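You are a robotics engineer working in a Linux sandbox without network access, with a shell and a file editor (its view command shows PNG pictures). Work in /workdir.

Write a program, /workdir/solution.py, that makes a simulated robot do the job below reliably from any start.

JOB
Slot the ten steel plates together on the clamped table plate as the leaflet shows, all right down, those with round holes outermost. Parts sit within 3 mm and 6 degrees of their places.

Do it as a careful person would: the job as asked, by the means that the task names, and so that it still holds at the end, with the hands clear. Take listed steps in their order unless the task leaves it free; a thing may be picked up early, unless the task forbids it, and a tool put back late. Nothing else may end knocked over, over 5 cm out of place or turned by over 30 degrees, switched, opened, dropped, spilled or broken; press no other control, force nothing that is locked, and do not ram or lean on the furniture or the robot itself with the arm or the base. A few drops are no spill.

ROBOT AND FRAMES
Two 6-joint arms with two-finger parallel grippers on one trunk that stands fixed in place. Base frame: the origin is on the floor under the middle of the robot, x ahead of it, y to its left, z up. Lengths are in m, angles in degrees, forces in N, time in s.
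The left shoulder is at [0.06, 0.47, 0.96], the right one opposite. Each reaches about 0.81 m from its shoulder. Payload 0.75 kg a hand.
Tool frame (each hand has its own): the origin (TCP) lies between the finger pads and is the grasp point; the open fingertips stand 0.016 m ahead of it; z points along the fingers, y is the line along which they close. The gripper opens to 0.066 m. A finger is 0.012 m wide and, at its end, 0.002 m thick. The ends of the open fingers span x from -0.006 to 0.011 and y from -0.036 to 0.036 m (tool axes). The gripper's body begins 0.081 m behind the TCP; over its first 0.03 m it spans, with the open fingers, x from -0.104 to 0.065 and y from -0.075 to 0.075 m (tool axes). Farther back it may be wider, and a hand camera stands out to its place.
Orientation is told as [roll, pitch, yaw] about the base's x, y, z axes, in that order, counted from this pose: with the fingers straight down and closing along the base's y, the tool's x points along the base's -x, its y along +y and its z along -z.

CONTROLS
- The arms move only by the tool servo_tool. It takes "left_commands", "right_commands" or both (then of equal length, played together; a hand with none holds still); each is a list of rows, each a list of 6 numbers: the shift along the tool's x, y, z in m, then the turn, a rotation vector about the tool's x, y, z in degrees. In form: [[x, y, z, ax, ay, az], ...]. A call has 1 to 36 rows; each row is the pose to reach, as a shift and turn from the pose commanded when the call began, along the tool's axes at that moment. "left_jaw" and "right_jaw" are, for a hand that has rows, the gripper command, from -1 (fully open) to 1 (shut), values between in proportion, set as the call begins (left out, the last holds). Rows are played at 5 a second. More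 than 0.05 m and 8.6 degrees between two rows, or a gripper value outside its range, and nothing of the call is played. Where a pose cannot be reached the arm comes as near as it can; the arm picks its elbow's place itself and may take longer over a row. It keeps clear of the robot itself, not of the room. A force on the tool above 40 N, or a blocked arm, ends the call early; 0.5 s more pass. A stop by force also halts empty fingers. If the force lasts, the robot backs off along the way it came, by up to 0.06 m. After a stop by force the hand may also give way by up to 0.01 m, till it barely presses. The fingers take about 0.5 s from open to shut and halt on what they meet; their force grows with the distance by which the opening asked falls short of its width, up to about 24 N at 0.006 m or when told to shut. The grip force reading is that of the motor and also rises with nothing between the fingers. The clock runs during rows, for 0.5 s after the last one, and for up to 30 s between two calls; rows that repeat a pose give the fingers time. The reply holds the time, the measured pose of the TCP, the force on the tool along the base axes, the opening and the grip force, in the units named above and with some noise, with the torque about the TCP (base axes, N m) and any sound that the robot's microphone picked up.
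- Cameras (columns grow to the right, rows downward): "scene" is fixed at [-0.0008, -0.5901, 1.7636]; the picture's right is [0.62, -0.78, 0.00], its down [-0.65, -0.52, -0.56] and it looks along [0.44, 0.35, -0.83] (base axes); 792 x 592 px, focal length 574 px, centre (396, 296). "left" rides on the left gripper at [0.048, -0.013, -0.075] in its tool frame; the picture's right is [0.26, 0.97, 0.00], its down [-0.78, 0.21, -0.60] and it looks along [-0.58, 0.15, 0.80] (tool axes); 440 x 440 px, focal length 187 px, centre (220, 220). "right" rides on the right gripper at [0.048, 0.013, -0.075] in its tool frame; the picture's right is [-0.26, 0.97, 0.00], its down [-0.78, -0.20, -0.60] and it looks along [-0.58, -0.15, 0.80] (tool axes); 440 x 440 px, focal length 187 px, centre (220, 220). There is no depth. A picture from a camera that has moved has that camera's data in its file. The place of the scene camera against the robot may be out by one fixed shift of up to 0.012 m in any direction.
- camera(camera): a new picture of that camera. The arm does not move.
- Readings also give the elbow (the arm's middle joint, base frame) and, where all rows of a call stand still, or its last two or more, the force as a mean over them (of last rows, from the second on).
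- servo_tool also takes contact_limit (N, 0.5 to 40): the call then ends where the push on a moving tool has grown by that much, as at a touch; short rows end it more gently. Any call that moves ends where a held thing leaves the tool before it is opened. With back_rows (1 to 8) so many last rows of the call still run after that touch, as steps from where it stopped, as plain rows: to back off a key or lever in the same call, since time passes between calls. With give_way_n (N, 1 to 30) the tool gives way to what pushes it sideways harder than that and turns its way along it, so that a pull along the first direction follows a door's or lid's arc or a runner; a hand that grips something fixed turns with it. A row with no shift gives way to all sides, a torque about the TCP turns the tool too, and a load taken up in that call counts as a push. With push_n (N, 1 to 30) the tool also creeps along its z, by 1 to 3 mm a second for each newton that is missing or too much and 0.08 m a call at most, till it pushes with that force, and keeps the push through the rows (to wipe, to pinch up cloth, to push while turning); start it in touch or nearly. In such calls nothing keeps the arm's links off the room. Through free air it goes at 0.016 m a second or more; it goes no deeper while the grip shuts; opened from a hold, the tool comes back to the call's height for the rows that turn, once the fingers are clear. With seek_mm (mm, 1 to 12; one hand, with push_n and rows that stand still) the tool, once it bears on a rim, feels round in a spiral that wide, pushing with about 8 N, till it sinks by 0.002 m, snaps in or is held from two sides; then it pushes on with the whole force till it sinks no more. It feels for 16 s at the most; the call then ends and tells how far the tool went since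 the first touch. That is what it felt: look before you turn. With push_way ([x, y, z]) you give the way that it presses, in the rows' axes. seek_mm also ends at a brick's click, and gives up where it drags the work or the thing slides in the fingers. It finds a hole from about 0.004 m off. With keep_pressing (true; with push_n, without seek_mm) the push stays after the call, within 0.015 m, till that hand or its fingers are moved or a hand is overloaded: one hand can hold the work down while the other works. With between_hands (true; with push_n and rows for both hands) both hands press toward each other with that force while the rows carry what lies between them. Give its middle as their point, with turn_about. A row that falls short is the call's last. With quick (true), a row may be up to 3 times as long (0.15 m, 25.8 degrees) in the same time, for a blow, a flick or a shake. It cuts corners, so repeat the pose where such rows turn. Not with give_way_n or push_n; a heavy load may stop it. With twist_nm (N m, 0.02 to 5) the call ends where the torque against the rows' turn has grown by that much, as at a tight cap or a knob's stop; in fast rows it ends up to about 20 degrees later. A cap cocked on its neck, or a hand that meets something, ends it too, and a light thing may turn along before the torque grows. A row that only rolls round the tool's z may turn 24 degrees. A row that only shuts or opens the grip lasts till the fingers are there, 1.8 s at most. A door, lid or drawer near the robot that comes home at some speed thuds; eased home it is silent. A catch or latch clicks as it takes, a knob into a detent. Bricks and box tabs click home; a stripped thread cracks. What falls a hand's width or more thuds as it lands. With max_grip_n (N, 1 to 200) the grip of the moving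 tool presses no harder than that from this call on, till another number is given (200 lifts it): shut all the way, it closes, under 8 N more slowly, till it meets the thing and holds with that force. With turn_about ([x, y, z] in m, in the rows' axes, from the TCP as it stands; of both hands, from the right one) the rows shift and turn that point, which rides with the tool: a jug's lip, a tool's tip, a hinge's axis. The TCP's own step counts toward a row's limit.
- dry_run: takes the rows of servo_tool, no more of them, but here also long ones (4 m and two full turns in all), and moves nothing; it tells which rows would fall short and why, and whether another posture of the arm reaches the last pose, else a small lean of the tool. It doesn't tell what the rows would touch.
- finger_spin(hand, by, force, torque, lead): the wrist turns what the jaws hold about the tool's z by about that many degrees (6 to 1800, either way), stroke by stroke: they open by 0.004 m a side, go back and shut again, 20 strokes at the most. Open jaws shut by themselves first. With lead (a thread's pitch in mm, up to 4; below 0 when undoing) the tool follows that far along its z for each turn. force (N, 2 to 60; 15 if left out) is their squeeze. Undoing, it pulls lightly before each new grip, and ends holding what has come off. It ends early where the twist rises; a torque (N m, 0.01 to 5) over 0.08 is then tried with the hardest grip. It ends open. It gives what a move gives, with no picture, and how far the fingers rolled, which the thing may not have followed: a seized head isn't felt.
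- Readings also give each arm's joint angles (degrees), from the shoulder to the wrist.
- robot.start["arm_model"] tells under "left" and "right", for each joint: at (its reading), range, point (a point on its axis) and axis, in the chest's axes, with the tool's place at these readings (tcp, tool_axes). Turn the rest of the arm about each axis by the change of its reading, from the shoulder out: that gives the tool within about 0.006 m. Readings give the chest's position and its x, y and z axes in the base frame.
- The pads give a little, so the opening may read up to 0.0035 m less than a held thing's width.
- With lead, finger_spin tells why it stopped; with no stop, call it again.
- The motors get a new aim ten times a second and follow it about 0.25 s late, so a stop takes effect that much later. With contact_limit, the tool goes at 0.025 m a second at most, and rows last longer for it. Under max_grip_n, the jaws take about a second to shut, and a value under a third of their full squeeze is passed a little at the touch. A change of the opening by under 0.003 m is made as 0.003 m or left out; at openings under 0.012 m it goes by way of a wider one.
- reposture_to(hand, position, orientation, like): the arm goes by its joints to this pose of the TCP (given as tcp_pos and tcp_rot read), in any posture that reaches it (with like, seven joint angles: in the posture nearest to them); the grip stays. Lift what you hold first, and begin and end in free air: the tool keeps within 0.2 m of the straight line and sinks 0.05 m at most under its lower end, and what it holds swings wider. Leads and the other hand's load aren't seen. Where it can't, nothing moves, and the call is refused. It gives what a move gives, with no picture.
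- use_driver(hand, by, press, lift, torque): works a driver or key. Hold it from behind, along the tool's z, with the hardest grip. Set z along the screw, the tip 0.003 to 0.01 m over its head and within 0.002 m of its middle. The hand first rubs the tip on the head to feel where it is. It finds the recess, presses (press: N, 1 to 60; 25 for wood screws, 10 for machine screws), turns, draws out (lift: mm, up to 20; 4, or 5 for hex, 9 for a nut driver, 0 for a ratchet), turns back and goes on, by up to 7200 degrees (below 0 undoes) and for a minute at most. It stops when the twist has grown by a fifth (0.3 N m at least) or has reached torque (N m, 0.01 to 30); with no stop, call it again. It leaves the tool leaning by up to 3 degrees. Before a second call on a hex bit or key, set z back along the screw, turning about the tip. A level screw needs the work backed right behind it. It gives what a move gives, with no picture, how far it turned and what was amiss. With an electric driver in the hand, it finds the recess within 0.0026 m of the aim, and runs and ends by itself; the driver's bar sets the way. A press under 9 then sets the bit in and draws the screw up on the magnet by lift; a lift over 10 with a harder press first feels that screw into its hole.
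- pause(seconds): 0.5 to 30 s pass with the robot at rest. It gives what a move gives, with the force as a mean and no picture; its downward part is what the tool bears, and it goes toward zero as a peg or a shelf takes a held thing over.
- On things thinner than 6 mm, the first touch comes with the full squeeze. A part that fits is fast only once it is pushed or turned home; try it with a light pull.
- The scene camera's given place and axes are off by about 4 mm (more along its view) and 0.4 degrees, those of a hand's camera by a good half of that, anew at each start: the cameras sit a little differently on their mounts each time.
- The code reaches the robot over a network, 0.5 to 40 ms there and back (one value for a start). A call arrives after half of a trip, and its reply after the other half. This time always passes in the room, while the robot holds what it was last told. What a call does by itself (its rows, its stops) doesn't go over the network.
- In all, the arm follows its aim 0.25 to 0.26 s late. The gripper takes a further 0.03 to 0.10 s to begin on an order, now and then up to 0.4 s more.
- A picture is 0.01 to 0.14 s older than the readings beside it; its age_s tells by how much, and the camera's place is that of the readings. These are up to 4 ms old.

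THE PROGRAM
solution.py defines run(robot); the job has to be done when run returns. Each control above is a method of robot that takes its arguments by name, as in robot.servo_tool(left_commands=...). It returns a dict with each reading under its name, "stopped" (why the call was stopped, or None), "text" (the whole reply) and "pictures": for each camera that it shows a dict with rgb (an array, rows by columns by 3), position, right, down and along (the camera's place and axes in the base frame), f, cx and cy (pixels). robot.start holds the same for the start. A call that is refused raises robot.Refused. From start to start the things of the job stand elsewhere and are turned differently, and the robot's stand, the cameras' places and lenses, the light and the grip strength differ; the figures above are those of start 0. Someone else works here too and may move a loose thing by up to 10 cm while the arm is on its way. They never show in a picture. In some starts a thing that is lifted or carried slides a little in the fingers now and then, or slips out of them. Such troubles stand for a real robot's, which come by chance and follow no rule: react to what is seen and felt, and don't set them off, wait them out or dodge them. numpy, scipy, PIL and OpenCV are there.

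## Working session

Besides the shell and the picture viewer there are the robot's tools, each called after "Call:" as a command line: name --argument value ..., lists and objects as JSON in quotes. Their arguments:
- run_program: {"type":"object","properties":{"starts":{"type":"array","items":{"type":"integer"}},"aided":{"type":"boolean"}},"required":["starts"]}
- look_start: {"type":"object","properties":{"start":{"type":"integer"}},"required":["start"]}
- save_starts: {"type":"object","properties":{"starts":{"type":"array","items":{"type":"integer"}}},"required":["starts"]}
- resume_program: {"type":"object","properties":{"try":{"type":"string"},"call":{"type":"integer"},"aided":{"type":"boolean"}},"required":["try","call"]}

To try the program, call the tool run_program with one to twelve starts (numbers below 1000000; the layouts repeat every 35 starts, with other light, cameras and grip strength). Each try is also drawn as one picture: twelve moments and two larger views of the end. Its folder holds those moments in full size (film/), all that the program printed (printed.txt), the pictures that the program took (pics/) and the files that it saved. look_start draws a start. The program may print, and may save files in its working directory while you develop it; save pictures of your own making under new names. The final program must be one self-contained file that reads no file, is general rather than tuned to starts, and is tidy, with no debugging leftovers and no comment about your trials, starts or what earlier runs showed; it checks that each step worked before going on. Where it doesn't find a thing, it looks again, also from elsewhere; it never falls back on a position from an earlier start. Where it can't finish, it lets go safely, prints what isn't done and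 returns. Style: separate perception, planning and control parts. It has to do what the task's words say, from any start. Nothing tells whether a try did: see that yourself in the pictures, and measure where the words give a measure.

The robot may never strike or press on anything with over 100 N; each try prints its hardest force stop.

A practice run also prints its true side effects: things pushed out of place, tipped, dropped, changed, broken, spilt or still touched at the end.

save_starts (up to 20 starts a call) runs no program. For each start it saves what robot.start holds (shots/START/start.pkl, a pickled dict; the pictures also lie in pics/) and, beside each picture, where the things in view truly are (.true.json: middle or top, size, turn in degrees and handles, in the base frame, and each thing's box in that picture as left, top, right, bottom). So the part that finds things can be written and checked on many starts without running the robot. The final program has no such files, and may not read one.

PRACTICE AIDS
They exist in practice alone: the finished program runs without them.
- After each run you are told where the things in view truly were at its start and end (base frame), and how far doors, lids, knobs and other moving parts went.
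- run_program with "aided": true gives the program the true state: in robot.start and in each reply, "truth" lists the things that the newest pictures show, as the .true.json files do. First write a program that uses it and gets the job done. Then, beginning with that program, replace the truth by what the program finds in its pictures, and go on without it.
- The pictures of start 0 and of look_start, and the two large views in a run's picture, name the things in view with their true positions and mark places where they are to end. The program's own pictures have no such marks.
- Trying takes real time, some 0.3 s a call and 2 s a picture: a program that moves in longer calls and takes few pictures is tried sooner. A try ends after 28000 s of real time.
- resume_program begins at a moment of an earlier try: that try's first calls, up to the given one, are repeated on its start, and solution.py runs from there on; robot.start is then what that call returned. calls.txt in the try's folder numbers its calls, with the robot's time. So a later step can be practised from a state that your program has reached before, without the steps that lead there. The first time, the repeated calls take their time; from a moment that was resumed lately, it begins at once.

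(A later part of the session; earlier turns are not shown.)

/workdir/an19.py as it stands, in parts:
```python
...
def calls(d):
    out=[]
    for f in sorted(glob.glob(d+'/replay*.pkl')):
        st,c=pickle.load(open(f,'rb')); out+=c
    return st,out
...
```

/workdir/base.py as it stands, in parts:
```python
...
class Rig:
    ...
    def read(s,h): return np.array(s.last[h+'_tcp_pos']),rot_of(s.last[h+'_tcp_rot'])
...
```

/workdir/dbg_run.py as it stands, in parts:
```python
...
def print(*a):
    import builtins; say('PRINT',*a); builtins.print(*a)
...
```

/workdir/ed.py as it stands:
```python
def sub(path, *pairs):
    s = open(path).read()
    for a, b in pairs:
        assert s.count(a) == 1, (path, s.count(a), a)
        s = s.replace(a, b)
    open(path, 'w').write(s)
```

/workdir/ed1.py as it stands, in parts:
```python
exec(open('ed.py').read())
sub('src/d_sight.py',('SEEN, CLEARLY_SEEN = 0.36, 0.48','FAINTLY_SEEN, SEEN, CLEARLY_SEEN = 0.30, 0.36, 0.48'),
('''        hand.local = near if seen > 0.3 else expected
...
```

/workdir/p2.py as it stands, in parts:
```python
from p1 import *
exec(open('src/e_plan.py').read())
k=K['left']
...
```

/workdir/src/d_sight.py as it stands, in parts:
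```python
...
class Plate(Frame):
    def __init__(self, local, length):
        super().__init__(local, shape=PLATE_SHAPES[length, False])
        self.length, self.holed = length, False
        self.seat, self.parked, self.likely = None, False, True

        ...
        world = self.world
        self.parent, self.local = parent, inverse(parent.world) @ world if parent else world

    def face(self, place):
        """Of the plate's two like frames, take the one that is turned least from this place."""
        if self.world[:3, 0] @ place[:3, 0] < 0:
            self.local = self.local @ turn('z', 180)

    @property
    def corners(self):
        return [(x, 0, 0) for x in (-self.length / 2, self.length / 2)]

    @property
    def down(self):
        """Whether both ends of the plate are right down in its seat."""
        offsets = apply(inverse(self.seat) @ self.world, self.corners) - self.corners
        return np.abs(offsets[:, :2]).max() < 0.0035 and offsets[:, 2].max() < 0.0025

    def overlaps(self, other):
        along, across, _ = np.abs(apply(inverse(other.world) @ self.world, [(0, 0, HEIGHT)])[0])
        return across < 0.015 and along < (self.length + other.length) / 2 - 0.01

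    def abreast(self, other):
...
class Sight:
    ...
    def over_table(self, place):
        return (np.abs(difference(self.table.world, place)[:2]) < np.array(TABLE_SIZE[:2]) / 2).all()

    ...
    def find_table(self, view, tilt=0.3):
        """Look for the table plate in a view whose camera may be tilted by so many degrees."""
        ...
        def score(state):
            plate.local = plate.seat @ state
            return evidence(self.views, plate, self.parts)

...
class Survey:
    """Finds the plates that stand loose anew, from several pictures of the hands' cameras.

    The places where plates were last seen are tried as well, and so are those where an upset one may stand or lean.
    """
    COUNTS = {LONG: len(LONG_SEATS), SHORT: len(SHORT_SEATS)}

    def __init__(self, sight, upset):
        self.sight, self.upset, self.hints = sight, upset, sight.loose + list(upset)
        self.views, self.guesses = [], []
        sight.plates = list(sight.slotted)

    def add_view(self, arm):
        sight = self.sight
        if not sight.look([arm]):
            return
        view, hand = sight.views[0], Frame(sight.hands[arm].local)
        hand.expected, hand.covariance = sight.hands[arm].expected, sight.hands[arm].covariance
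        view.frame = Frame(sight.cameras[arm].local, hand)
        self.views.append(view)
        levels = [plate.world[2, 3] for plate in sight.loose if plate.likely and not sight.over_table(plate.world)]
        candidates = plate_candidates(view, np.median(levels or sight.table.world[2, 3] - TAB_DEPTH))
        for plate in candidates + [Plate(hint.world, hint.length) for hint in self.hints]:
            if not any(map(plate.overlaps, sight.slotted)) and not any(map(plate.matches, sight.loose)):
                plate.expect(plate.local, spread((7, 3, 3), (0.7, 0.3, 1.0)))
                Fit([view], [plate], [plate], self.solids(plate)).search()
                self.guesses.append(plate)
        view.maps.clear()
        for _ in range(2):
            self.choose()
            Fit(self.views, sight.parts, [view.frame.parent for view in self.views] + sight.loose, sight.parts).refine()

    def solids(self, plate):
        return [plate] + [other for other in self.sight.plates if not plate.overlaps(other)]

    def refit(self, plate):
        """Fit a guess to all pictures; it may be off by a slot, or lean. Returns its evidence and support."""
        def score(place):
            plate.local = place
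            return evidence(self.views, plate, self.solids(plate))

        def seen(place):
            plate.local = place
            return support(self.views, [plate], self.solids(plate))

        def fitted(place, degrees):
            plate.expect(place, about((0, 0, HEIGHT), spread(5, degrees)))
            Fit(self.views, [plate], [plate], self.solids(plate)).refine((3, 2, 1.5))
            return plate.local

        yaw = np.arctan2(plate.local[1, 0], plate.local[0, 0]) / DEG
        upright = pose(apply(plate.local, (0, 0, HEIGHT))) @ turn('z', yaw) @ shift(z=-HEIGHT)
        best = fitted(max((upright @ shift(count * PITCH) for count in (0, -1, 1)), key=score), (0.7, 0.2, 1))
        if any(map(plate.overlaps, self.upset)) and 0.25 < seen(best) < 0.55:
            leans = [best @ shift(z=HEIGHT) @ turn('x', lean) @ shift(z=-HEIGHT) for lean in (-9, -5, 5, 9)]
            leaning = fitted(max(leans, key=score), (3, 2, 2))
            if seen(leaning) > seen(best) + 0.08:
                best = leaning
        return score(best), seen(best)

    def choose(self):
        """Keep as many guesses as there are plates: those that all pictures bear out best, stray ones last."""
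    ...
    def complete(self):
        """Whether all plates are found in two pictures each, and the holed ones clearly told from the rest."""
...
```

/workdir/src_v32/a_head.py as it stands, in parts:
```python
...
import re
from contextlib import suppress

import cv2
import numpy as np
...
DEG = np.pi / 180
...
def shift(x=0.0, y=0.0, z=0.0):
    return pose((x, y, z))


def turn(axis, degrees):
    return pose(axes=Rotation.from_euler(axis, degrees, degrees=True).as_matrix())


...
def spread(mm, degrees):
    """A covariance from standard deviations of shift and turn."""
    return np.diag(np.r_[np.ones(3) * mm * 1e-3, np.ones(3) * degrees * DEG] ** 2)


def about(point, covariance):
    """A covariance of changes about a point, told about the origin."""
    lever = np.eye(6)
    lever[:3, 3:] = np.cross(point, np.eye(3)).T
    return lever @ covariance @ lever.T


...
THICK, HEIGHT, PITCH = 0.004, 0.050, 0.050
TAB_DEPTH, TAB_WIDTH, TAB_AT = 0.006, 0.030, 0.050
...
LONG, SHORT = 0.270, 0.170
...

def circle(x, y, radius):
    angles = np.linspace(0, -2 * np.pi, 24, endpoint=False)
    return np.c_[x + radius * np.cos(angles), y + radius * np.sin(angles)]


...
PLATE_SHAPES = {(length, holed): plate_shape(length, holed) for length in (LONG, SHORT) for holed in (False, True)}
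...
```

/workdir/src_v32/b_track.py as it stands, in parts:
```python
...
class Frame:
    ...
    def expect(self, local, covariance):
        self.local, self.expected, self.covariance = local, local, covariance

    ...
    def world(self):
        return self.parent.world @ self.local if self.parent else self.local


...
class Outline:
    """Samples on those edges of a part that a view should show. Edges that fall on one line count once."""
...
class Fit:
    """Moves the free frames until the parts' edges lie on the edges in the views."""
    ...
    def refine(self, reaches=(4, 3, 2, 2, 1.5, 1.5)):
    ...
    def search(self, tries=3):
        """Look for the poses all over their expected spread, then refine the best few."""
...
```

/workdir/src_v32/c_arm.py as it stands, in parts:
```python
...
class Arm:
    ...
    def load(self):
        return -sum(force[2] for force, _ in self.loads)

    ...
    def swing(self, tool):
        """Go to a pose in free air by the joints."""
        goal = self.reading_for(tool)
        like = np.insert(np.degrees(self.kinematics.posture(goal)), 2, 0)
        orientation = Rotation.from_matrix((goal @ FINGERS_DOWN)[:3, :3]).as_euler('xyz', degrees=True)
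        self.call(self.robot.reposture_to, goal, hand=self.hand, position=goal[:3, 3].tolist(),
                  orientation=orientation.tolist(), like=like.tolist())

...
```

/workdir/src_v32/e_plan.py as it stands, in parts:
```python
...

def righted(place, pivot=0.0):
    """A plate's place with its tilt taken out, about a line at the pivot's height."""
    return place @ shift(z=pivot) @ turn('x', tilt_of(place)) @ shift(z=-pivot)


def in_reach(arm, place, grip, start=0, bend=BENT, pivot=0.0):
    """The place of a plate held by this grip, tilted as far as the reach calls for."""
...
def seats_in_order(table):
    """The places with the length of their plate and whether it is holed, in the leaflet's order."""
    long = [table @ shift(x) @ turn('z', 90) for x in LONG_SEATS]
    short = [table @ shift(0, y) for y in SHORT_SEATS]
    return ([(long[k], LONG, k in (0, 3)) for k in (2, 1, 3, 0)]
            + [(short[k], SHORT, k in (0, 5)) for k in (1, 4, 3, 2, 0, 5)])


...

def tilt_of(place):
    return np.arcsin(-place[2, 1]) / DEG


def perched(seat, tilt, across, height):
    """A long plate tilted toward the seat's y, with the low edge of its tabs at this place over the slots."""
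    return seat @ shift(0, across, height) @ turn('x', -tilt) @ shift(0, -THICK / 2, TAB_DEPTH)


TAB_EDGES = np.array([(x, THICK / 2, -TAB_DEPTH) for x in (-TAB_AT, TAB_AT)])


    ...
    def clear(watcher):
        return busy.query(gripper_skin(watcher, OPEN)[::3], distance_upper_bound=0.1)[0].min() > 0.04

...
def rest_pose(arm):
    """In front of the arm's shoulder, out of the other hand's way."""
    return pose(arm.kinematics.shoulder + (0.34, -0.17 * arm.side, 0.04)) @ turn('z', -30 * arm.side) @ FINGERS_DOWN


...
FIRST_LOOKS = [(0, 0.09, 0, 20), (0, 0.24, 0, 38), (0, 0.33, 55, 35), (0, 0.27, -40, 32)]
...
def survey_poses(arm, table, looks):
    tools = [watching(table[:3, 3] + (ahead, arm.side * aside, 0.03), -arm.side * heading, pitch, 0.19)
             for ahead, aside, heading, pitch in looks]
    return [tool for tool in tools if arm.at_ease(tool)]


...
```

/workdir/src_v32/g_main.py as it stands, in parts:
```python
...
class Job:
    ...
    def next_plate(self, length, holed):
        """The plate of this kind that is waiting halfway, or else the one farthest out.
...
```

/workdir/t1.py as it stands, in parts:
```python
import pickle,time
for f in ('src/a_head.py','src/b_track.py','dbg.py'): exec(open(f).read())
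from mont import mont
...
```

```bash
cd /workdir; cat src/g_main.py; cat dbg.py dbg_run.py inj.py
```

```text
# ======================================================================================
# The job, step by step
# ======================================================================================
class Job:
    SHORT_GRIP, SHORT_LEANS = 0.046, (42, 37, 32, 26, 22)
    MID_GRIP, FAR_GRIP, END_GRIP, LONG_LEANS = 0.02, 0.03, 0.105, (32, 26, 38)
    MOST_TILT = 24

    def __init__(self, robot):
        arms = [Arm(robot, 'left'), Arm(robot, 'right')]
        self.sight = Sight(robot, arms)
        self.hands = left, right = [Hand(arm, self.sight) for arm in arms]
        left.helper, right.helper = right, left
        self.done = self.sight.slotted

    def do(self):
        self.find_table()
        self.find_plates()
        for seat, length, holed in seats_in_order(self.sight.table.world):
            self.fill(seat, length, holed)
        self.check()

    # ---- finding things ---------------------------------------------------------------
    def find_table(self):
        sight = self.sight
        for hand in self.hands:
            hand.arm.swing(aside_pose(hand.arm))
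        sight.find_table(sight.scene_view())
        self.rest()
        sight.update_hands()
        if not (sight.table or sight.find_table(sight.scene_view())
                or any(sight.find_table(sight.hand_view(hand.arm), 3) for hand in self.hands)):
            raise Trouble('the table plate is not found')

    def find_plates(self, upset=()):
        sight, survey = self.sight, Survey(self.sight, upset)
        self.rest()
        for looks in [FIRST_LOOKS] + FURTHER_LOOKS:
            for hand in self.hands:
                for tool in survey_poses(hand.arm, sight.table.world, looks):
                    hand.arm.swing(tool)
                    survey.add_view(hand.arm)
                hand.rest()
            if survey.complete():
                break
        for plate in sight.loose:
            plate.parked = plate.length == SHORT and sight.over_table(plate.world)

    def overlook(self):
        for hand in self.hands:
            hand.overlook()
        self.sight.look([hand.arm for hand in self.hands])

    def next_plate(self, length, holed):
        """The plate of this kind that is waiting halfway, or else the one farthest out.

        The plain plates go in first, so when a holed one is due, all that are left have holes.
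        """
        for looked in (False, True):
            loose = [plate for plate in self.sight.loose if plate.length == length and (holed or not plate.holed)]
            if loose:
                plate = max(loose, key=lambda one: (one.likely, one.parked, one.holed, np.hypot(*one.world[:2, 3])))
                plate.set_holed(holed)
                return plate
            if not looked:
                self.find_plates()
        raise Trouble('the next plate is not found standing')

    def nearest_hand(self, place):
        return min(self.hands, key=lambda hand: np.linalg.norm(hand.arm.kinematics.shoulder - place[:3, 3]))

    # ---- trying again -----------------------------------------------------------------
    def rest(self):
        for hand in self.hands:
            hand.rest()

    @staticmethod
    def persist(hand, step, *arguments):
        """Do a step with a held plate, again if it fails with the plate still in the hand."""
        for tries_left in (2, 1, 0):
            try:
                return step(*arguments)
            except Trouble as trouble:
                if not (tries_left and hand.holding):
                    raise
                print('Once more, since', trouble)

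    def clear_hands(self):
        """Let go of everything, where it can stand, and draw both hands back."""
        for hand in self.hands:
            with suppress(Trouble):
                if hand.holding:
                    hand.put_back()
                elif hand.plate:
                    hand.let_go()
        for hand in sorted(self.hands, key=lambda hand: not hand.watching):
            with suppress(Trouble):
                hand.retreat()

    def fill(self, seat, length, holed):
        for tries_left in (3, 2, 1, 0):
            plate = self.next_plate(length, holed)
            plate.face(seat)
            source = plate.world
            try:
                return self.place_long(plate, seat) if length == LONG else self.place_short(plate, seat)
            except Trouble as trouble:
                if not tries_left:
                    raise
                print('Looking again, since', trouble)
                self.take_stock(plate, source, seat)
                if any(other.seat is seat for other in self.done):
                    return

    def take_stock(self, plate, source, seat):
        """After a failed step, see where the plate has got to, and set right what leans."""
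        self.clear_hands()
        self.overlook()
        if plate not in self.done:
            if self.sight.finds_in(plate, seat):
                self.done.append(plate)
            else:
                self.search_for(plate, source, seat)
                self.overlook()
        with suppress(Trouble):
            self.straighten(self.hands[0])
        self.clear_hands()

    def search_for(self, lost, source, seat):
        places = [source, seat] + [station_on(self.sight.table.world)] * (lost.length == SHORT)
        self.sight.plates.remove(lost)
        self.find_plates([Plate(place, lost.length) for place in places])
        for plate in self.sight.loose:
            plate.face(seat)
            plate.seat = seat
            if plate.down:
                plate.set_holed(lost.holed)
                self.done.append(plate)

    # ---- long plates ------------------------------------------------------------------
    def place_long(self, plate, seat):
        """Stand the plate tilted on the table plate, draw its tabs into their slots and push it upright."""
        hand = self.nearest_hand(plate.world)
        way = way_to(hand.arm, seat)
        lean, tilt = choose_grip(hand.arm, plate.world, way * self.MID_GRIP, self.LONG_LEANS)
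        far = not hand.arm.reaches(perched(seat, self.MOST_TILT, 0, 0.016) @ grip_pose(way * self.MID_GRIP, lean))
        offset = way * (self.FAR_GRIP if far else self.MID_GRIP)
        spot = seat @ shift(far * way * (TABLE_SIZE[1] / 2 - TAB_AT - TAB_WIDTH / 2 - 0.003))
        hand.take(plate, grip_pose(offset, lean, tilt))
        self.persist(hand, hand.carry, spot, hand.PERCH)
        self.persist(hand, hand.show, seat)
        self.persist(hand, hand.set_down, spot, *((0.006, STRETCHED) if far else (0.0005, BENT)))
        plate.seat = seat
        if far:
            hand.see_held()
            hand.shift_grip(offset, way * self.END_GRIP, lean)
            offset = way * self.END_GRIP
            self.persist(hand, hand.slide_home, seat)
        for tries_left in (2, 1, 0):
            self.persist(hand, hand.drag_in, seat)
            hand.let_go()
            hand.stand_up(plate, offset, lean)
            if plate.down:
                break
            if not tries_left:
                raise Trouble('a long plate does not sink into its slots')
            hand.close_on(plate)
            hand.see_held()
        self.done.append(plate)
        hand.withdraw(plate)
        self.straighten(hand)
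        hand.leave(seat)

    def straighten(self, hand):
        """Set upright any long plate that leans in its slots, where it would bar the short ones."""
        for _ in range(5):
            self.sight.look(hand.eyes)
            for plate in self.sight.unbraced:
                self.sight.examine(plate)
            plate = next((plate for plate in self.sight.unbraced if abs(tilt_of(plate.world)) > 3.5), None)
            if not plate:
                return
            offset, lean = way_to(hand.arm, plate.seat) * np.array([self.END_GRIP, self.LONG_LEANS[0]])
            hand.reach_for(plate, grip_pose(offset, lean, depth=-0.002), HEIGHT)
            hand.arm.set_jaw(FORK)
            hand.stand_up(plate, offset, lean)
            hand.withdraw(plate)

    # ---- short plates -----------------------------------------------------------------
    def short_grip(self, hand, place):
        offset = way_to(hand.arm, place) * self.SHORT_GRIP
        return grip_pose(offset, *choose_grip(hand.arm, place, offset, self.SHORT_LEANS))

    def place_short(self, plate, seat):
        """Slot the plate in. If its seat is on the other hand's side, it is left halfway for that hand."""
        hand, fetcher = self.nearest_hand(seat), self.nearest_hand(plate.world)
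        if fetcher is not hand and not plate.parked:
            station = station_on(self.sight.table.world)
            hand.rest()
            fetcher.take(plate, self.short_grip(fetcher, plate.world))
            self.persist(fetcher, fetcher.carry, station, 0, WELL_BENT)
            self.persist(fetcher, fetcher.show, station)
            self.persist(fetcher, fetcher.park, station)
            fetcher.leave(station)
        hand.helper.rest()
        hand.take(plate, self.short_grip(hand, plate.world))
        self.persist(hand, hand.carry, seat)
        self.persist(hand, hand.show, seat)
        self.persist(hand, hand.slot_in, seat)
        hand.let_go()
        plate.seat, plate.parked = seat, False
        self.done.append(plate)
        self.settle(hand, plate)
        hand.leave(seat)

    def settle(self, hand, plate):
        """See that a short plate has dropped right down, and push it if it has not."""
        for tries_left in (2, 1, 0):
            plate.local = plate.seat
            hand.withdraw(plate)
            hand.see_standing(plate, (1, 1, 6), (0.7, 1, 0.5))
            if plate.down:
                plate.local = plate.seat
                return
            if tries_left:
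                hand.push_down(plate, self.short_grip(hand, plate.seat))

    # ---- the end ----------------------------------------------------------------------
    def check(self):
        """Look the finished grid over from both sides, and push down what stands proud."""
        sight = self.sight
        for _ in range(3):
            self.overlook()
            self.rest()
            for plate in self.done:
                if plate.length == SHORT:
                    sight.examine(plate)
            proud = [plate for plate in self.done if not plate.down]
            for plate in proud:
                hand = self.nearest_hand(plate.seat)
                hand.push_down(plate, self.short_grip(hand, plate.seat))
                plate.local = plate.seat
                hand.withdraw(plate)
                hand.leave(plate.seat)
                hand.rest()
            if not proud:
                return

    def report(self):
        missing = len(LONG_SEATS) + len(SHORT_SEATS) - len(self.done)
        proud = sum(not plate.down for plate in self.done)
        if missing or proud:
            print('Not done: %d plates are not slotted in, and %d are not right down.' % (missing, proud))
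        else:
            print('All ten plates are slotted in and right down.')


def run(robot):
    job = Job(robot)
    try:
        job.do()
    except Trouble as trouble:
        print('Giving up, since', trouble)
        job.clear_hands()
    job.report()
def draw_fit(view, parts, solids, scale=2, lift=0.7):
    im=cv2.resize((255*(view.rgb/255.)**lift).astype(np.uint8),None,fx=scale,fy=scale,interpolation=cv2.INTER_CUBIC)
    cs,_=cv2.findContours(cv2.resize(view.hidden,None,fx=scale,fy=scale,interpolation=0),cv2.RETR_LIST,cv2.CHAIN_APPROX_SIMPLE)
    cv2.drawContours(im,cs,-1,(0,150,255),1)
    for p in parts:
        o=Outline(view,p,solids)
        if not len(o): continue
        px=o.drawn()[1]; s=o.support()
        for (u,v),w in zip((px+0.5)*scale,s):
            u=int(u);v=int(v); im[v:v+1+(scale>2),u:u+1+(scale>2)]=(0,255,0) if w>0.35 else (255,0,0)
    return im

import pickle,time
np.set_printoptions(suppress=True,linewidth=200,precision=2)
LOG=open('log.txt','w')
def say(*a):
    import builtins; builtins.print(*a,file=LOG,flush=True)
def print(*a):
    import builtins; say('PRINT',*a); builtins.print(*a)
def fmt(d): return np.round(d*np.r_[[1000]*3,[1/DEG]*3],1)
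def wdiff(a,b): return np.r_[b[:3,3]-a[:3,3],Rotation.from_matrix(b[:3,:3]@a[:3,:3].T).as_rotvec()]
COUNT=[0]; SEAT=[]; DATA=[]; REC=[]
_look=Sight.look
def look(s,arms,plate=None,*a,**kw):
    t0=time.time(); r=_look(s,arms,plate,*a,**kw); n=COUNT[0]; COUNT[0]+=1
    txt='#%d c%d '%(n,len(REC[0].calls))+('DROPPED VIEW ' if len(s.views)<len(arms) else '')
    for v in s.views:
        h=v.frame.parent; a=[a for a in arms if s.hands[a] is h][0]
        txt+=' %s surprise %s sup %.2f'%(a.hand[0],fmt(wdiff(h.expected,h.local)),support([v],[p for p in s.parts if p is not plate],s.parts))
        cv2.imwrite('f%03d_%s.jpg'%(n,a.hand),draw_fit(v,s.parts,s.parts)[...,::-1],[1,92])
    if plate and s.views:
        txt+='\n      plate moved %s sup %s'%(fmt(difference(plate.expected,plate.local)),np.array([support([v],[plate],s.parts) for v in s.views]))
        if SEAT: txt+=' off %s'%fmt(difference(SEAT[0],plate.world))+(' tabs %s'%(tab_edges(plate.world,SEAT[0])[:,1:]*1000).round(1).tolist() if plate.length==LONG else '')
        try:
            W=pose((0.58,0.005,0.754))@inverse(s.table.world)@plate.world; c=apply(W,(0,0,0.022 if plate.length==LONG else 0.025))
            t=min([t for t in TRUTH if 'centre' in t and ('long' if plate.length==LONG else 'short') in t['name']],key=lambda t:np.linalg.norm(c-t['centre']))
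            txt+=' ERR %s yaw %.1f tilt %.1f/%s'%(((c-t['centre'])*1000).round(1),(np.arctan2(W[1,0],W[0,0])/DEG-t['yaw']+90)%180-90,np.arccos(W[2,2])/DEG,t['tilt'])
        except Exception: pass
    say(txt); return r
Sight.look=look
_move=Arm.move
def move(a,*T,**kw):
    _move(a,*T,**kw); say('   go',a.hand[0],fmt(wdiff(T[-1],a.tool)),'q',np.degrees(a.angles).round(0),'F',a.reply[a.hand+'_wrist_force'],'w',a.width)
Arm.move=move
_track=Arm.track
def track(a,path,loads,braced,**kw):
    q0=a.angles; way=_track(a,path,loads,braced,**kw); q=a.angles
    DATA.append(dict(hand=a.hand,q0=q0,q=q,goal=path[-1],cmd=a.kinematics.solve(a.command,q)[0],way=way,loads=loads,path=path,braced=braced,bias=a.lag_bias.copy(),F=a.reply[a.hand+'_wrist_force']))
    return way
Arm.track=track
def traced(cls,name):
    f=getattr(cls,name)
    def g(*a,**k):
        if name in('place_long','place_short'): SEAT[:]=[a[2]]; say('=== plate',a[1].world[:3,3],'to',a[2][:3,3],'call',len(REC[0].calls))
        else: say('>',name,'c%d'%len(REC[0].calls))
        if name in('park','slot_in'): SEAT[:]=[a[1]]
        return f(*a,**k)
    setattr(cls,name,g)
for n in 'reach_for close_on carry let_go withdraw set_down drag_in shift_grip slide_home creep stand_up slot_in park pass_level align push_down put_back retreat'.split(): traced(Hand,n)
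for n in 'place_long place_short straighten find_plates check take_stock'.split(): traced(Job,n)
_complete=Survey.complete
def complete(v):
    r=_complete(v); say('SURVEY',r,'table',fmt(difference(pose((0.58,0.005,0.754)),v.sight.table.world)))
    for p in v.sight.loose:
        h=p.holed; W=pose((0.58,0.005,0.754))@inverse(v.sight.table.world)@p.world
        say('   ',p.length,h,'' if p.likely else 'STRAY',(W[:3,3]*1000).round(1),'yaw %.1f holes %.2f'%(np.arctan2(W[1,0],W[0,0])/DEG,v.holes(p)),np.array([support([w],[p],v.sight.parts) for w in v.views])); p.set_holed(h)
    return r
Survey.complete=complete
_examine=Sight.examine
def examine(s,p):
    _examine(s,p); d=difference(p.seat,p.local)
    if np.abs(d).max()>1e-6: say('   FAULT',p.seat[:3,3],fmt(d))
Sight.examine=examine
_nudge=Arm.nudge
def nudge(a,T):
    _nudge(a,T); say('     nudge',fmt(wdiff(T,a.tool)),'F',a.reply[a.hand+'_wrist_force'])
Arm.nudge=nudge
TRUTH=[]
class Recorder:
    def __init__(s,robot): s.robot=robot; s.start=robot.start; s.Refused=robot.Refused; s.calls=[]
    def __getattr__(s,name):
        f=getattr(s.robot,name)
        def g(**kw):
            r=f(**kw); keep={k:v for k,v in r.items() if k not in('pictures','text','truth')}
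            if name=='camera': keep['pictures']={k:dict(p,rgb=cv2.imencode('.png',np.ascontiguousarray(p['rgb']))[1]) for k,p in r['pictures'].items()}
            s.calls.append((name,kw,keep))
            if r.get('truth'): TRUTH[:]=r['truth'] if isinstance(r['truth'],list) else r['truth'].get('things',[])
            if r.get('stopped'): say('   STOPPED call',len(s.calls),r['text'][:400])
            return r
        return g
_run=run
def run(robot):
    robot=Recorder(robot); REC.append(robot); t0=time.time()
    try: _run(robot)
    except Exception as e:
        import traceback; say(traceback.format_exc()); print(repr(e))
    say('real time %.0f'%(time.time()-t0))
    pickle.dump(GL,open('glances.pkl','wb'))
    for k in range(0,len(robot.calls),200): pickle.dump((robot.start,robot.calls[k:k+200]),open('replay%d.pkl'%(k//200),'wb'))
    pickle.dump(DATA,open('data.pkl','wb'))
_glance=Sight.glance
def glance(s,arm,plate,*a):
    b=plate.local; _glance(s,arm,plate,*a); n=COUNT[0]; COUNT[0]+=1; pad=pose(apply(inverse(b),PAD))
    say('#%d c%d GLANCE %s sup %.2f'%(n,len(REC[0].calls),fmt(difference(b@pad,plate.local@pad)),support(s.views,[plate],s.parts)))
    cv2.imwrite('f%03d_%s.jpg'%(n,arm.hand),draw_fit(s.views[0],[plate],s.parts)[...,::-1],[1,92])
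    GL.append(dict(call=len(REC[0].calls),hand=arm.hand,before=b,after=plate.local,length=plate.length,holed=plate.holed,camera=s.cameras[arm].local,n=len(a),picture=REC[0].calls[-1][2]['pictures'][arm.hand],width=arm.width))
Sight.glance=glance; GL=[]
ONCE={}
def nth(k,n):
    ONCE[k]=ONCE.get(k,0)+1; return ONCE[k]==n
_ss=Hand.slide_since
def ss(h,before):
    s=_ss(h,before); k=len(h.sight.slotted),h.plate.parked
    if nth(k,{(0,False):1,(1,False):2,(2,False):2,(4,False):2,(5,True):1}.get(k,0)): return 0.0091
    return s
Hand.slide_since=ss
_fill=Job.fill
def fill(j,*a):
    if len(j.done)<6: _fill(j,*a)
Job.fill=fill
```

```bash
cd /workdir; cat t21.py; cat off.py | head -60; ls runs | tail -12; ls runs/032_start44 | grep -v '^f[0-9]' ; grep -n "SURVEY\|find_plates\|take_stock\|PRINT" runs/032_start44/log.txt runs/032_start49/log.txt | cut -c1-170
```

```text
# replay the survey of a run; keep the error models and plates for offline grip planning
import sys,glob,os
exec(open('off.py').read())
class R:
    class Refused(Exception): pass
    def __init__(s,d):
        s.start,s.calls=pickle.load(open(d+'/replay0.pkl','rb')); s.k=0
    def __getattr__(s,name):
        def f(**kw):
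            while s.calls[s.k][0]!=name: s.k+=1
            r=dict(s.calls[s.k][2]); s.k+=1
            if name=='camera': r['pictures']={k:dict(p,rgb=cv2.imdecode(p['rgb'],1)) for k,p in r['pictures'].items()}
            return r
        return f
os.makedirs('/tmp/sv',exist_ok=True)
for d in sys.argv[1:]:
    job=Job(R(d)); job.find_table(); job.find_plates()
    pickle.dump(dict(start={k:v for k,v in job.sight.robot.start.items() if k!='pictures'},errors={h.arm.hand:h.arm.error.__dict__ for h in job.hands},table=job.sight.table.world,plates=[(p.world,p.length,p.holed) for p in job.sight.plates]),open('/tmp/sv/%s.pkl'%os.path.basename(d),'wb'))
    print(d,len(job.sight.plates),flush=True)
import pickle,sys
src=''.join(open('src/%s.py'%n).read() for n in 'a_head b_track c_arm d_sight e_plan f_job g_main'.split())
exec(src)
np.set_printoptions(suppress=True,linewidth=200,precision=2)
class Fake:
    def __init__(s,n): s.start=pickle.load(open('shots/%d/start.pkl'%n,'rb'))
exec(open('dbg.py').read())
TRUE=[((x,0.31,0.748),90,LONG,h) for x,h in zip((0.502,0.554,0.606,0.658),(0,1,1,0))]+[((0.58,-0.185-0.046*k,0.748),0,SHORT,int(k in (2,4))) for k in range(6)]
class Replay:
    def __init__(s,d): s.start,s.calls=pickle.load(open(d+'/replay.pkl','rb')); s.k=0
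    def camera(s,camera):
        p=dict(s.calls[s.k][2]['pictures'][camera]); p['rgb']=cv2.imdecode(p['rgb'],1); return dict(pictures={camera:p})
031_start41
031_start42
032_start29
032_start33
032_start43
032_start44
032_start45
032_start46
032_start47
032_start48
032_start49
032_start9
calls.txt
data.pkl
film
film.png
glances.pkl
log.txt
pics
printed.txt
replay0.pkl
replay1.pkl
replay2.pkl
solution.py
runs/032_start44/log.txt:1:> find_plates c5
runs/032_start44/log.txt:10:SURVEY True table [ -5.5 -12.3  -6.1   0.    0.    0.4]
runs/032_start44/log.txt:148:PRINT Looking again, since the left arm was stopped: stopped in row 4 (left hand): the held thing left the tool; the commanded pose is now th
runs/032_start44/log.txt:149:> take_stock c115
runs/032_start44/log.txt:156:> find_plates c123
runs/032_start44/log.txt:165:SURVEY False table [ -5.5 -12.3  -6.1   0.    0.    0.4]
runs/032_start44/log.txt:182:SURVEY False table [ -5.5 -12.3  -6.1   0.    0.    0.4]
runs/032_start44/log.txt:203:SURVEY False table [ -5.5 -12.3  -6.1   0.    0.    0.4]
runs/032_start44/log.txt:324:PRINT Looking again, since a place is out of the right arm's reach
runs/032_start44/log.txt:325:> take_stock c276
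runs/032_start44/log.txt:331:> find_plates c283
runs/032_start44/log.txt:340:SURVEY False table [ -5.5 -12.3  -6.1   0.    0.    0.4]
runs/032_start44/log.txt:354:SURVEY False table [ -5.5 -12.3  -6.1   0.    0.    0.4]
runs/032_start44/log.txt:370:SURVEY False table [ -5.5 -12.3  -6.1   0.    0.    0.4]
runs/032_start44/log.txt:385:PRINT Looking again, since a place is out of the right arm's reach
runs/032_start44/log.txt:386:> take_stock c343
runs/032_start44/log.txt:391:> find_plates c347
runs/032_start44/log.txt:400:SURVEY False table [ -5.5 -12.3  -6.1   0.    0.    0.4]
runs/032_start44/log.txt:416:SURVEY False table [ -5.5 -12.3  -6.1   0.    0.    0.4]
runs/032_start44/log.txt:433:SURVEY False table [ -5.5 -12.3  -6.1   0.    0.    0.4]
runs/032_start44/log.txt:448:PRINT Looking again, since a place is out of the right arm's reach
runs/032_start44/log.txt:449:> take_stock c407
runs/032_start44/log.txt:454:> find_plates c411
runs/032_start44/log.txt:463:SURVEY False table [ -5.5 -12.3  -6.1   0.    0.    0.4]
runs/032_start44/log.txt:476:SURVEY False table [ -5.5 -12.3  -6.1   0.    0.    0.4]
runs/032_start44/log.txt:491:SURVEY False table [ -5.5 -12.3  -6.1   0.    0.    0.4]
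runs/032_start44/log.txt:503:> find_plates c471
runs/032_start44/log.txt:512:SURVEY False table [ -5.5 -12.3  -6.1   0.    0.    0.4]
runs/032_start44/log.txt:528:SURVEY False table [ -5.5 -12.3  -6.1   0.    0.    0.4]
runs/032_start44/log.txt:545:SURVEY False table [ -5.5 -12.3  -6.1   0.    0.    0.4]
runs/032_start44/log.txt:555:PRINT Giving up, since a place is out of the right arm's reach
runs/032_start44/log.txt:558:PRINT Not done: 7 plates are not slotted in, and 0 are not right down.
runs/032_start49/log.txt:1:> find_plates c5
runs/032_start49/log.txt:10:SURVEY True table [-1.7 -0.5 -5.8  0.   0.   0.3]
runs/032_start49/log.txt:141:PRINT Looking again, since the left arm was stopped: stopped in row 6 (left hand): the held thing left the tool; the commanded pose is now th
runs/032_start49/log.txt:142:> take_stock c110
runs/032_start49/log.txt:149:> find_plates c118
runs/032_start49/log.txt:158:SURVEY True table [-1.7 -0.5 -5.8  0.   0.   0.3]
runs/032_start49/log.txt:196:PRINT Looking again, since the left arm was stopped: stopped in row 8 (left hand): the held thing left the tool; the commanded pose is now th
runs/032_start49/log.txt:197:> take_stock c155
runs/032_start49/log.txt:204:> find_plates c163
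runs/032_start49/log.txt:212:SURVEY False table [-1.7 -0.5 -5.8  0.   0.   0.3]
runs/032_start49/log.txt:227:SURVEY False table [-1.7 -0.5 -5.8  0.   0.   0.3]
runs/032_start49/log.txt:243:SURVEY False table [-1.7 -0.5 -5.8  0.   0.   0.3]
runs/032_start49/log.txt:334:> find_plates c287
runs/032_start49/log.txt:343:SURVEY False table [-1.7 -0.5 -5.8  0.   0.   0.3]
runs/032_start49/log.txt:360:SURVEY False table [-1.7 -0.5 -5.8  0.   0.   0.3]
runs/032_start49/log.txt:375:SURVEY False table [-1.7 -0.5 -5.8  0.   0.   0.3]
runs/032_start49/log.txt:382:PRINT Giving up, since the next plate is not found standing
runs/032_start49/log.txt:385:PRINT Not done: 7 plates are not slotted in, and 0 are not right down.
```

```bash
cd /workdir; ls v | tail -30; ls start0/pics; python3 - <<'E'
import pickle,numpy as np
s=pickle.load(open('shots/0/start.pkl','rb'))
m=s['arm_model']['left']
print(m['range']); print(m['at'])
print([k for k in s])
print(s.get('text','')[:1500])
E
```

```text
a.png
b.png
rows.pkl
survey_start0.png
survey_start1.png
survey_start14.png
survey_start16.png
survey_start19.png
survey_start25.png
survey_start26.png
survey_start28.png
survey_start31.png
survey_start67.png
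survey_start68.png
survey_start8.png
000_left.json
000_left.png
000_right.json
000_right.png
000_scene.json
000_scene.png
[[-175.0, 175.0], [-104.0, 70.0], [0.0, 0.0], [2.0, 178.0], [-175.0, 175.0], [-105.0, 126.0], [-175.0, 175.0]]
[51.78, 16.46, 0.0, 77.24, 0.03, 87.04, 51.68]
['stopped', 'text', 'time_s', 'left_tcp_pos', 'left_tcp_rot', 'left_wrist_force', 'left_moment', 'left_width', 'left_gripper_force', 'left_joint angles', 'left_elbow', 'right_tcp_pos', 'right_tcp_rot', 'right_wrist_force', 'right_moment', 'right_width', 'right_gripper_force', 'right_joint angles', 'right_elbow', 'chest position', 'chest axes', 'pictures', 'arm_model']
time_s: 0.0
left_tcp_pos: [0.3316, 0.1251, 1.0118]
left_tcp_rot: [0.6, 0.4, 0.0]
left_wrist_force: [-0.2, 0.4, -0.9]
left_moment: [-0.02, -0.03, 0.01]
left_width: 0.066
left_gripper_force: 0.1
left_joint angles: [51.8, 16.5, 0.0, 77.2, 0.0, 87.0, 51.7]
left_elbow: [0.148, 0.3581, 1.2312]
right_tcp_pos: [0.3056, -0.7386, 1.0404]
right_tcp_rot: [1.6, 1.4, 0.0]
right_wrist_force: [-0.5, -0.9, 0.1]
right_moment: [-0.04, 0.02, -0.02]
right_width: 0.066
right_gripper_force: 0.1
right_joint angles: [-47.5, 2.3, 0.0, 91.0, 0.0, 88.8, -47.6]
right_elbow: [0.108, -0.5231, 1.2572]
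chest position: [-0.0001, -0.0002, 0.9601]
chest axes: [[1.0, 0.0, 0.0], [0.0, 1.0, 0.0], [0.0, 0.0, 1.0]]
```

View /workdir/start0/pics/000_scene.png

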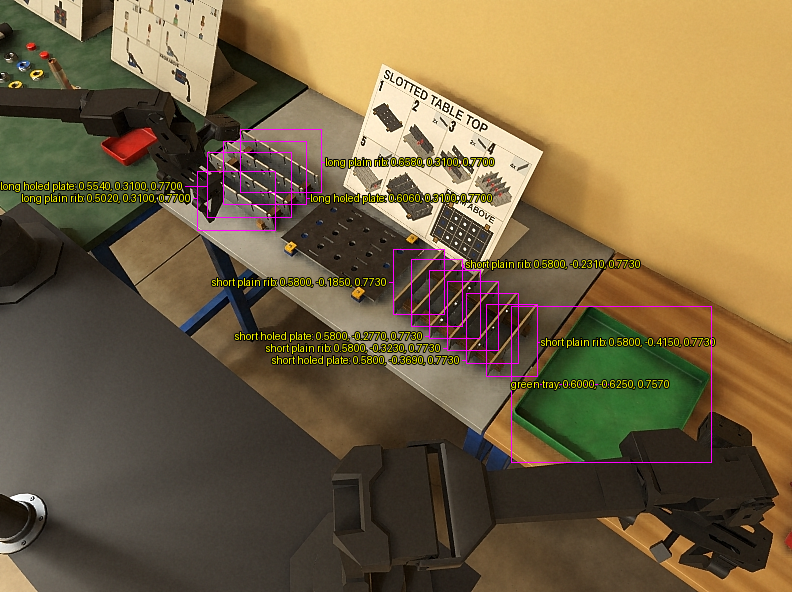

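```bash
cd /workdir; sed -n 156,182p runs/032_start44/log.txt | cut -c1-190; cat mont.py
```

```text
> find_plates c123
#36 c127  l surprise [-1.3 -1.   0.8  0.2 -0.2 -0. ] sup 0.65
#37 c129  l surprise [-1.1 -1.2 -0.3  0.5 -0.5  0.3] sup 0.59
#38 c131  l surprise [ 0.3 -0.3  0.4  0.   0.   0.1] sup 0.52
#39 c133  l surprise [-0.5 -1.1 -0.4  0.2 -0.3  0.1] sup 0.56
#40 c136  r surprise [ 0.1 -0.1 -0.   0.  -0.  -0.1] sup 0.67
#41 c138  r surprise [ 0.3 -0.5  0.   0.1  0.1  0. ] sup 0.55
#42 c140  r surprise [-0.5  0.2  1.  -0.2 -0.2 -0.2] sup 0.47
#43 c142  r surprise [ 0.5 -0.  -0.1  0.   0.1  0. ] sup 0.59
SURVEY False table [ -5.5 -12.3  -6.1   0.    0.    0.4]
    0.27 True  [553.6 310.  748.5] yaw 90.0 holes 0.57 [0.51 0.61 0.51 0.54 0.   0.   0.   0.  ]
    0.27 False STRAY [ 720.4 -100.7  752.2] yaw 86.2 holes 0.14 [0.27 0.3  0.09 0.   0.31 0.39 0.23 0.41]
    0.17 True  [ 579.2 -277.5  748.2] yaw -0.2 holes 0.53 [0.   0.   0.   0.   0.51 0.56 0.58 0.57]
    0.17 False  [ 579.8 -185.2  748.9] yaw -0.1 holes 0.13 [0.4  0.   0.   0.   0.48 0.55 0.39 0.63]
    0.17 False  [ 579.  -323.2  749.2] yaw -0.3 holes 0.13 [0.   0.   0.   0.   0.42 0.51 0.53 0.48]
    0.17 True  [ 578.7 -369.   749.4] yaw -0.3 holes 0.48 [0.   0.   0.   0.   0.47 0.56 0.64 0.48]
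    0.17 False  [ 579.6 -231.7  747.7] yaw -0.2 holes 0.09 [0.   0.   0.   0.   0.45 0.6  0.4  0.51]
    0.17 False  [ 578.7 -415.   749.9] yaw 179.6 holes 0.15 [0.   0.   0.   0.   0.36 0.48 0.59 0.44]
#44 c145  l surprise [-3.5 -0.8 -0.4 -0.1  0.2 -0.3] sup 0.58
#45 c147  l surprise [ 1.1  0.8  0.1 -0.1 -0.1 -0.1] sup 0.42
#46 c149  l surprise [-0.4  0.  -0.9  0.1 -0.1  0.1] sup 0.52
#47 c152  r surprise [ 0.6 -0.8  0.4  0.2 -0.1  0.2] sup 0.61
   FAULT [ 0.6  -0.01  0.75] [ 0.   0.   0.   6.5 -0.   0. ]
#48 c154  r surprise [ 1.3 -2.1  1.7  0.4 -0.2  0.2] sup 0.55
   FAULT [ 0.6  -0.01  0.75] [ 0.   0.   0.   6.5 -0.   0. ]
#49 c156  r surprise [ 1.1 -0.1 -0.4  0.1  0.1 -0. ] sup 0.56
SURVEY False table [ -5.5 -12.3  -6.1   0.    0.    0.4]
import sys
from PIL import Image, ImageDraw
def mont(files,out,cols=2,scale=2,rot=False):
    ims=[]
    for f in files:
        im=Image.open(f).convert('RGB') if isinstance(f,str) else Image.fromarray(f)
        if rot and im.size[0]==im.size[1]: im=im.rotate(180)
        im=im.resize((int(im.size[0]*scale),int(im.size[1]*scale)),Image.BICUBIC)
        if isinstance(f,str): ImageDraw.Draw(im).text((3,3),f.split('/')[-1],fill=(255,0,255))
        ims.append(im)
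    w=max(i.size[0] for i in ims); h=max(i.size[1] for i in ims); rows=(len(ims)+cols-1)//cols
    M=Image.new('RGB',(w*cols,h*rows))
    for k,i in enumerate(ims): M.paste(i,((k%cols)*w,(k//cols)*h))
    M.save(out)
if __name__=='__main__':
    mont(sys.argv[4:],sys.argv[1],int(sys.argv[2]),float(sys.argv[3]),True)
```

```bash
cd /workdir; sed -n 204,209p runs/032_start49/log.txt | cut -c1-60; python3 mont.py v/a.png 4 0.5 runs/032_start44/f03[6-9]_left.jpg $(sed -n 205,208p runs/032_start49/log.txt | sed -E 's/^#([0-9]+) .*/runs\/032_start49\/f0\1_left.jpg/')
```

```text
> find_plates c163
#46 c167  l surprise [ 0.1 -0.2  0.2  0.1 -0.   0. ] sup 0.7
#47 c169  l surprise [ 0.1 -0.2  0.3 -0.   0.   0. ] sup 0.6
#48 c171  l surprise [ 0.1 -0.6  0.4  0.2  0.1  0.1] sup 0.6
#49 c173  l surprise [-0.2 -0.3  0.4  0.1 -0.1  0. ] sup 0.6
#50 c176  r surprise [ 0.8  3.1 -0.3 -0.4 -0.1 -0.1] sup 0.5
```

View /workdir/v/a.png

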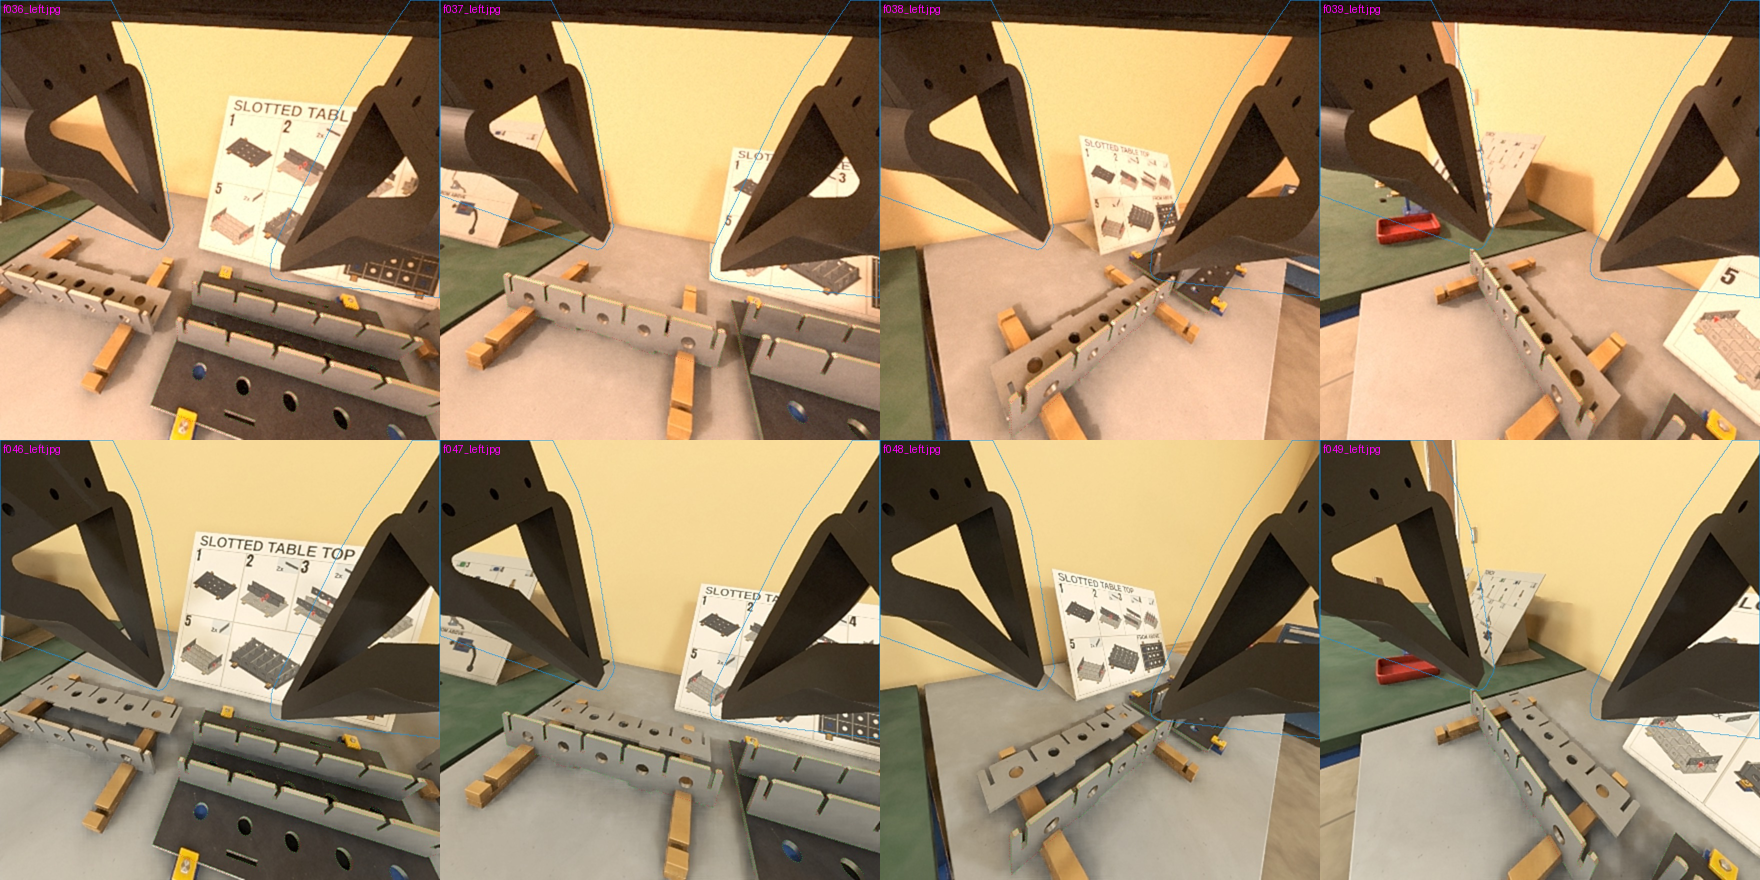

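```bash
cd /workdir; python3 - <<'E'
exec(open('ed.py').read())
sub('src/d_sight.py',
('''    def __init__(self, local, length):
        super().__init__(local, shape=PLATE_SHAPES[length, False])
        self.length, self.holed = length, False
''','''    def __init__(self, local, length, holed=False):
        super().__init__(local, shape=PLATE_SHAPES[length, holed])
        self.length, self.holed = length, holed
'''),
('''    @property
    def down(self):
''','''    @property
    def fallen(self):
        return abs(tilt_of(self.world)) > 45

    @property
    def down(self):
'''),
('''        return across < 0.015 and along < (self.length + other.length) / 2 - 0.01
''','''        return self.fallen == other.fallen and across < 0.015 and along < (self.length + other.length) / 2 - 0.01
'''),
('''    """Finds the plates that stand loose anew, from several pictures of the hands' cameras.

    The places where plates were last seen are tried as well, and so are those where an upset one may stand or lean.
    """''','''    """Finds the loose plates anew, from several pictures of the hands' cameras.

    The places where plates were last seen are tried as well, and so are those where an upset one may have got to.
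    """'''),
('''        self.sight, self.upset, self.hints = sight, upset, sight.loose + list(upset)
''','''        self.sight, self.upset = sight, upset
        self.hints = [plate for plate in sight.loose + upset if plate.likely]
'''),
('''        levels = [plate.world[2, 3] for plate in sight.loose if plate.likely and not sight.over_table(plate.world)]
''','''        levels = [plate.world[2, 3] for plate in sight.loose
                  if plate.likely and not plate.fallen and not sight.over_table(plate.world)]
'''),
('''        view.maps.clear()
        for _ in range(2):
            self.choose()
            Fit(self.views, sight.parts, [view.frame.parent for view in self.views] + sight.loose, sight.parts).refine()
''','''        view.maps.clear()
        self.update()

    def add_fallen(self):
        """Try whether an upset plate has toppled to either side, onto what it stood on or onto the others' tops."""
        for upset, level, way in product(self.upset, (TAB_DEPTH, HEIGHT), (-90, 90)):
            place = righted(upset.world, HEIGHT / 2)
            place[2, 3] = self.sight.table.world[2, 3] + level
            plate = Plate(place @ turn('x', way), upset.length, upset.holed)
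            plate.expect(plate.local, about((0, 0, HEIGHT / 2), spread((10, 6, 18), (5, 4, 1.5))))
            views = sorted(self.views, key=lambda view: len(Outline(view, plate, self.solids(plate))))[-3:]
            Fit(views, [plate], [plate], self.solids(plate)).search()
            self.guesses.append(plate)
        for view in self.views:
            view.maps.clear()
        self.update()

    def update(self):
        sight = self.sight
        for _ in range(2):
            self.choose()
            Fit(self.views, sight.parts, [view.frame.parent for view in self.views] + sight.loose, sight.parts).refine()
'''),
('''        yaw = np.arctan2(plate.local[1, 0], plate.local[0, 0]) / DEG
        upright =''','''        if plate.fallen:
            return score(fitted(plate.local, 2)), seen(plate.local)
        yaw = np.arctan2(plate.local[1, 0], plate.local[0, 0]) / DEG
        upright ='''),
)
sub('src/a_head.py',
('from contextlib import suppress\n','from contextlib import suppress\nfrom itertools import product\n'),
('''def circle(x, y, radius):''','''def tilt_of(place):
    """By how many degrees a plate in this place is tilted toward its y."""
    return np.arctan2(-place[2, 1], place[2, 2]) / DEG


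def righted(place, pivot=0.0):
    """A plate's place with its tilt taken out, about a line at the pivot's height."""
    return place @ shift(z=pivot) @ turn('x', tilt_of(place)) @ shift(z=-pivot)


def circle(x, y, radius):'''))
sub('src/e_plan.py',
('''def righted(place, pivot=0.0):
    """A plate's place with its tilt taken out, about a line at the pivot's height."""
    return place @ shift(z=pivot) @ turn('x', tilt_of(place)) @ shift(z=-pivot)


''',''),
('''def tilt_of(place):
    return np.arcsin(-place[2, 1]) / DEG


''',''))
E
cat > t24.py <<'E'
# replay a mid-run survey with a fallen plate
import sys,glob,os
exec(open('off.py').read())
class R:
    class Refused(Exception): pass
    def __init__(s,d):
        s.calls=[]
        for f in sorted(glob.glob(d+'/replay?.pkl')):
            s.start,c=pickle.load(open(f,'rb')); s.calls+=c
        s.k=0
    def __getattr__(s,name):
        if name.startswith('__'): raise AttributeError
        def f(**kw):
            while s.calls[s.k][0]!=name: s.k+=1
            r=dict(s.calls[s.k][2]); s.k+=1
            if name=='camera': r['pictures']={k:dict(p,rgb=cv2.imdecode(p['rgb'],1)) for k,p in r['pictures'].items()}
            return r
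        return f
if __name__=='__main__':
    d=sys.argv[1]; r=R(d); job=Job(r); job.find_table(); sv=Survey(job.sight,[])
    def looks(sv):
        for hand in job.hands:
            for tool in survey_poses(hand.arm, job.sight.table.world, FIRST_LOOKS):
                while r.calls[r.k+1][0]!='camera': r.k+=1
                hand.arm.swing(tool); sv.add_view(hand.arm)
            hand.arm.swing(rest_pose(hand.arm))
    looks(sv); sv.complete()
    seats=seats_in_order(job.sight.table.world)
    for spec in sys.argv[2:]:
        call,n=map(int,spec.split(':'))
        while len(job.done)<n:
            seat,length,holed=seats[len(job.done)]
            p=job.next_plate(length,holed); p.local=p.seat=seat; job.done.append(p)
        if n==2:
            lost=job.next_plate(LONG,True); job.sight.plates.remove(lost); up=[Plate(lost.world,LONG,True),Plate(seats[2][0],LONG,True)]
        r.k=call
        for h in job.hands: h.arm.swing(rest_pose(h.arm))
        sv=Survey(job.sight,up); looks(sv)
        job.sight.robot=None
        for h in job.hands: h.arm.robot=None; h.arm.reply={k:v for k,v in h.arm.reply.items() if k!='pictures'}
        pickle.dump(sv,open('/tmp/sv/%s_%d.pkl'%(os.path.basename(d),call),'wb'))
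        job.sight.robot=r
        for h in job.hands: h.arm.robot=r
        print(d,call,len(sv.views),len(job.sight.loose),flush=True)
E
mkdir -p /tmp/sv; export OMP_NUM_THREADS=1; (timeout 560 python3 t24.py runs/032_start44 123:2 283:3 & timeout 560 python3 t24.py runs/032_start49 163:2 287:3; wait)
```

```text
runs/032_start44 123 8 8
runs/032_start44 283 8 7Traceback (most recent call last):
  File "/workdir/t24.py", line 38, in <module>
    sv=Survey(job.sight,up); looks(sv)
                             ~~~~~^^^^
  File "/workdir/t24.py", line 25, in looks
    hand.arm.swing(tool); sv.add_view(hand.arm)
                          ~~~~~~~~~~~^^^^^^^^^^
  File "<string>", line 1056, in add_view
  File "<string>", line 998, in look
  File "<string>", line 941, in hand_view
KeyError: 'right'
```

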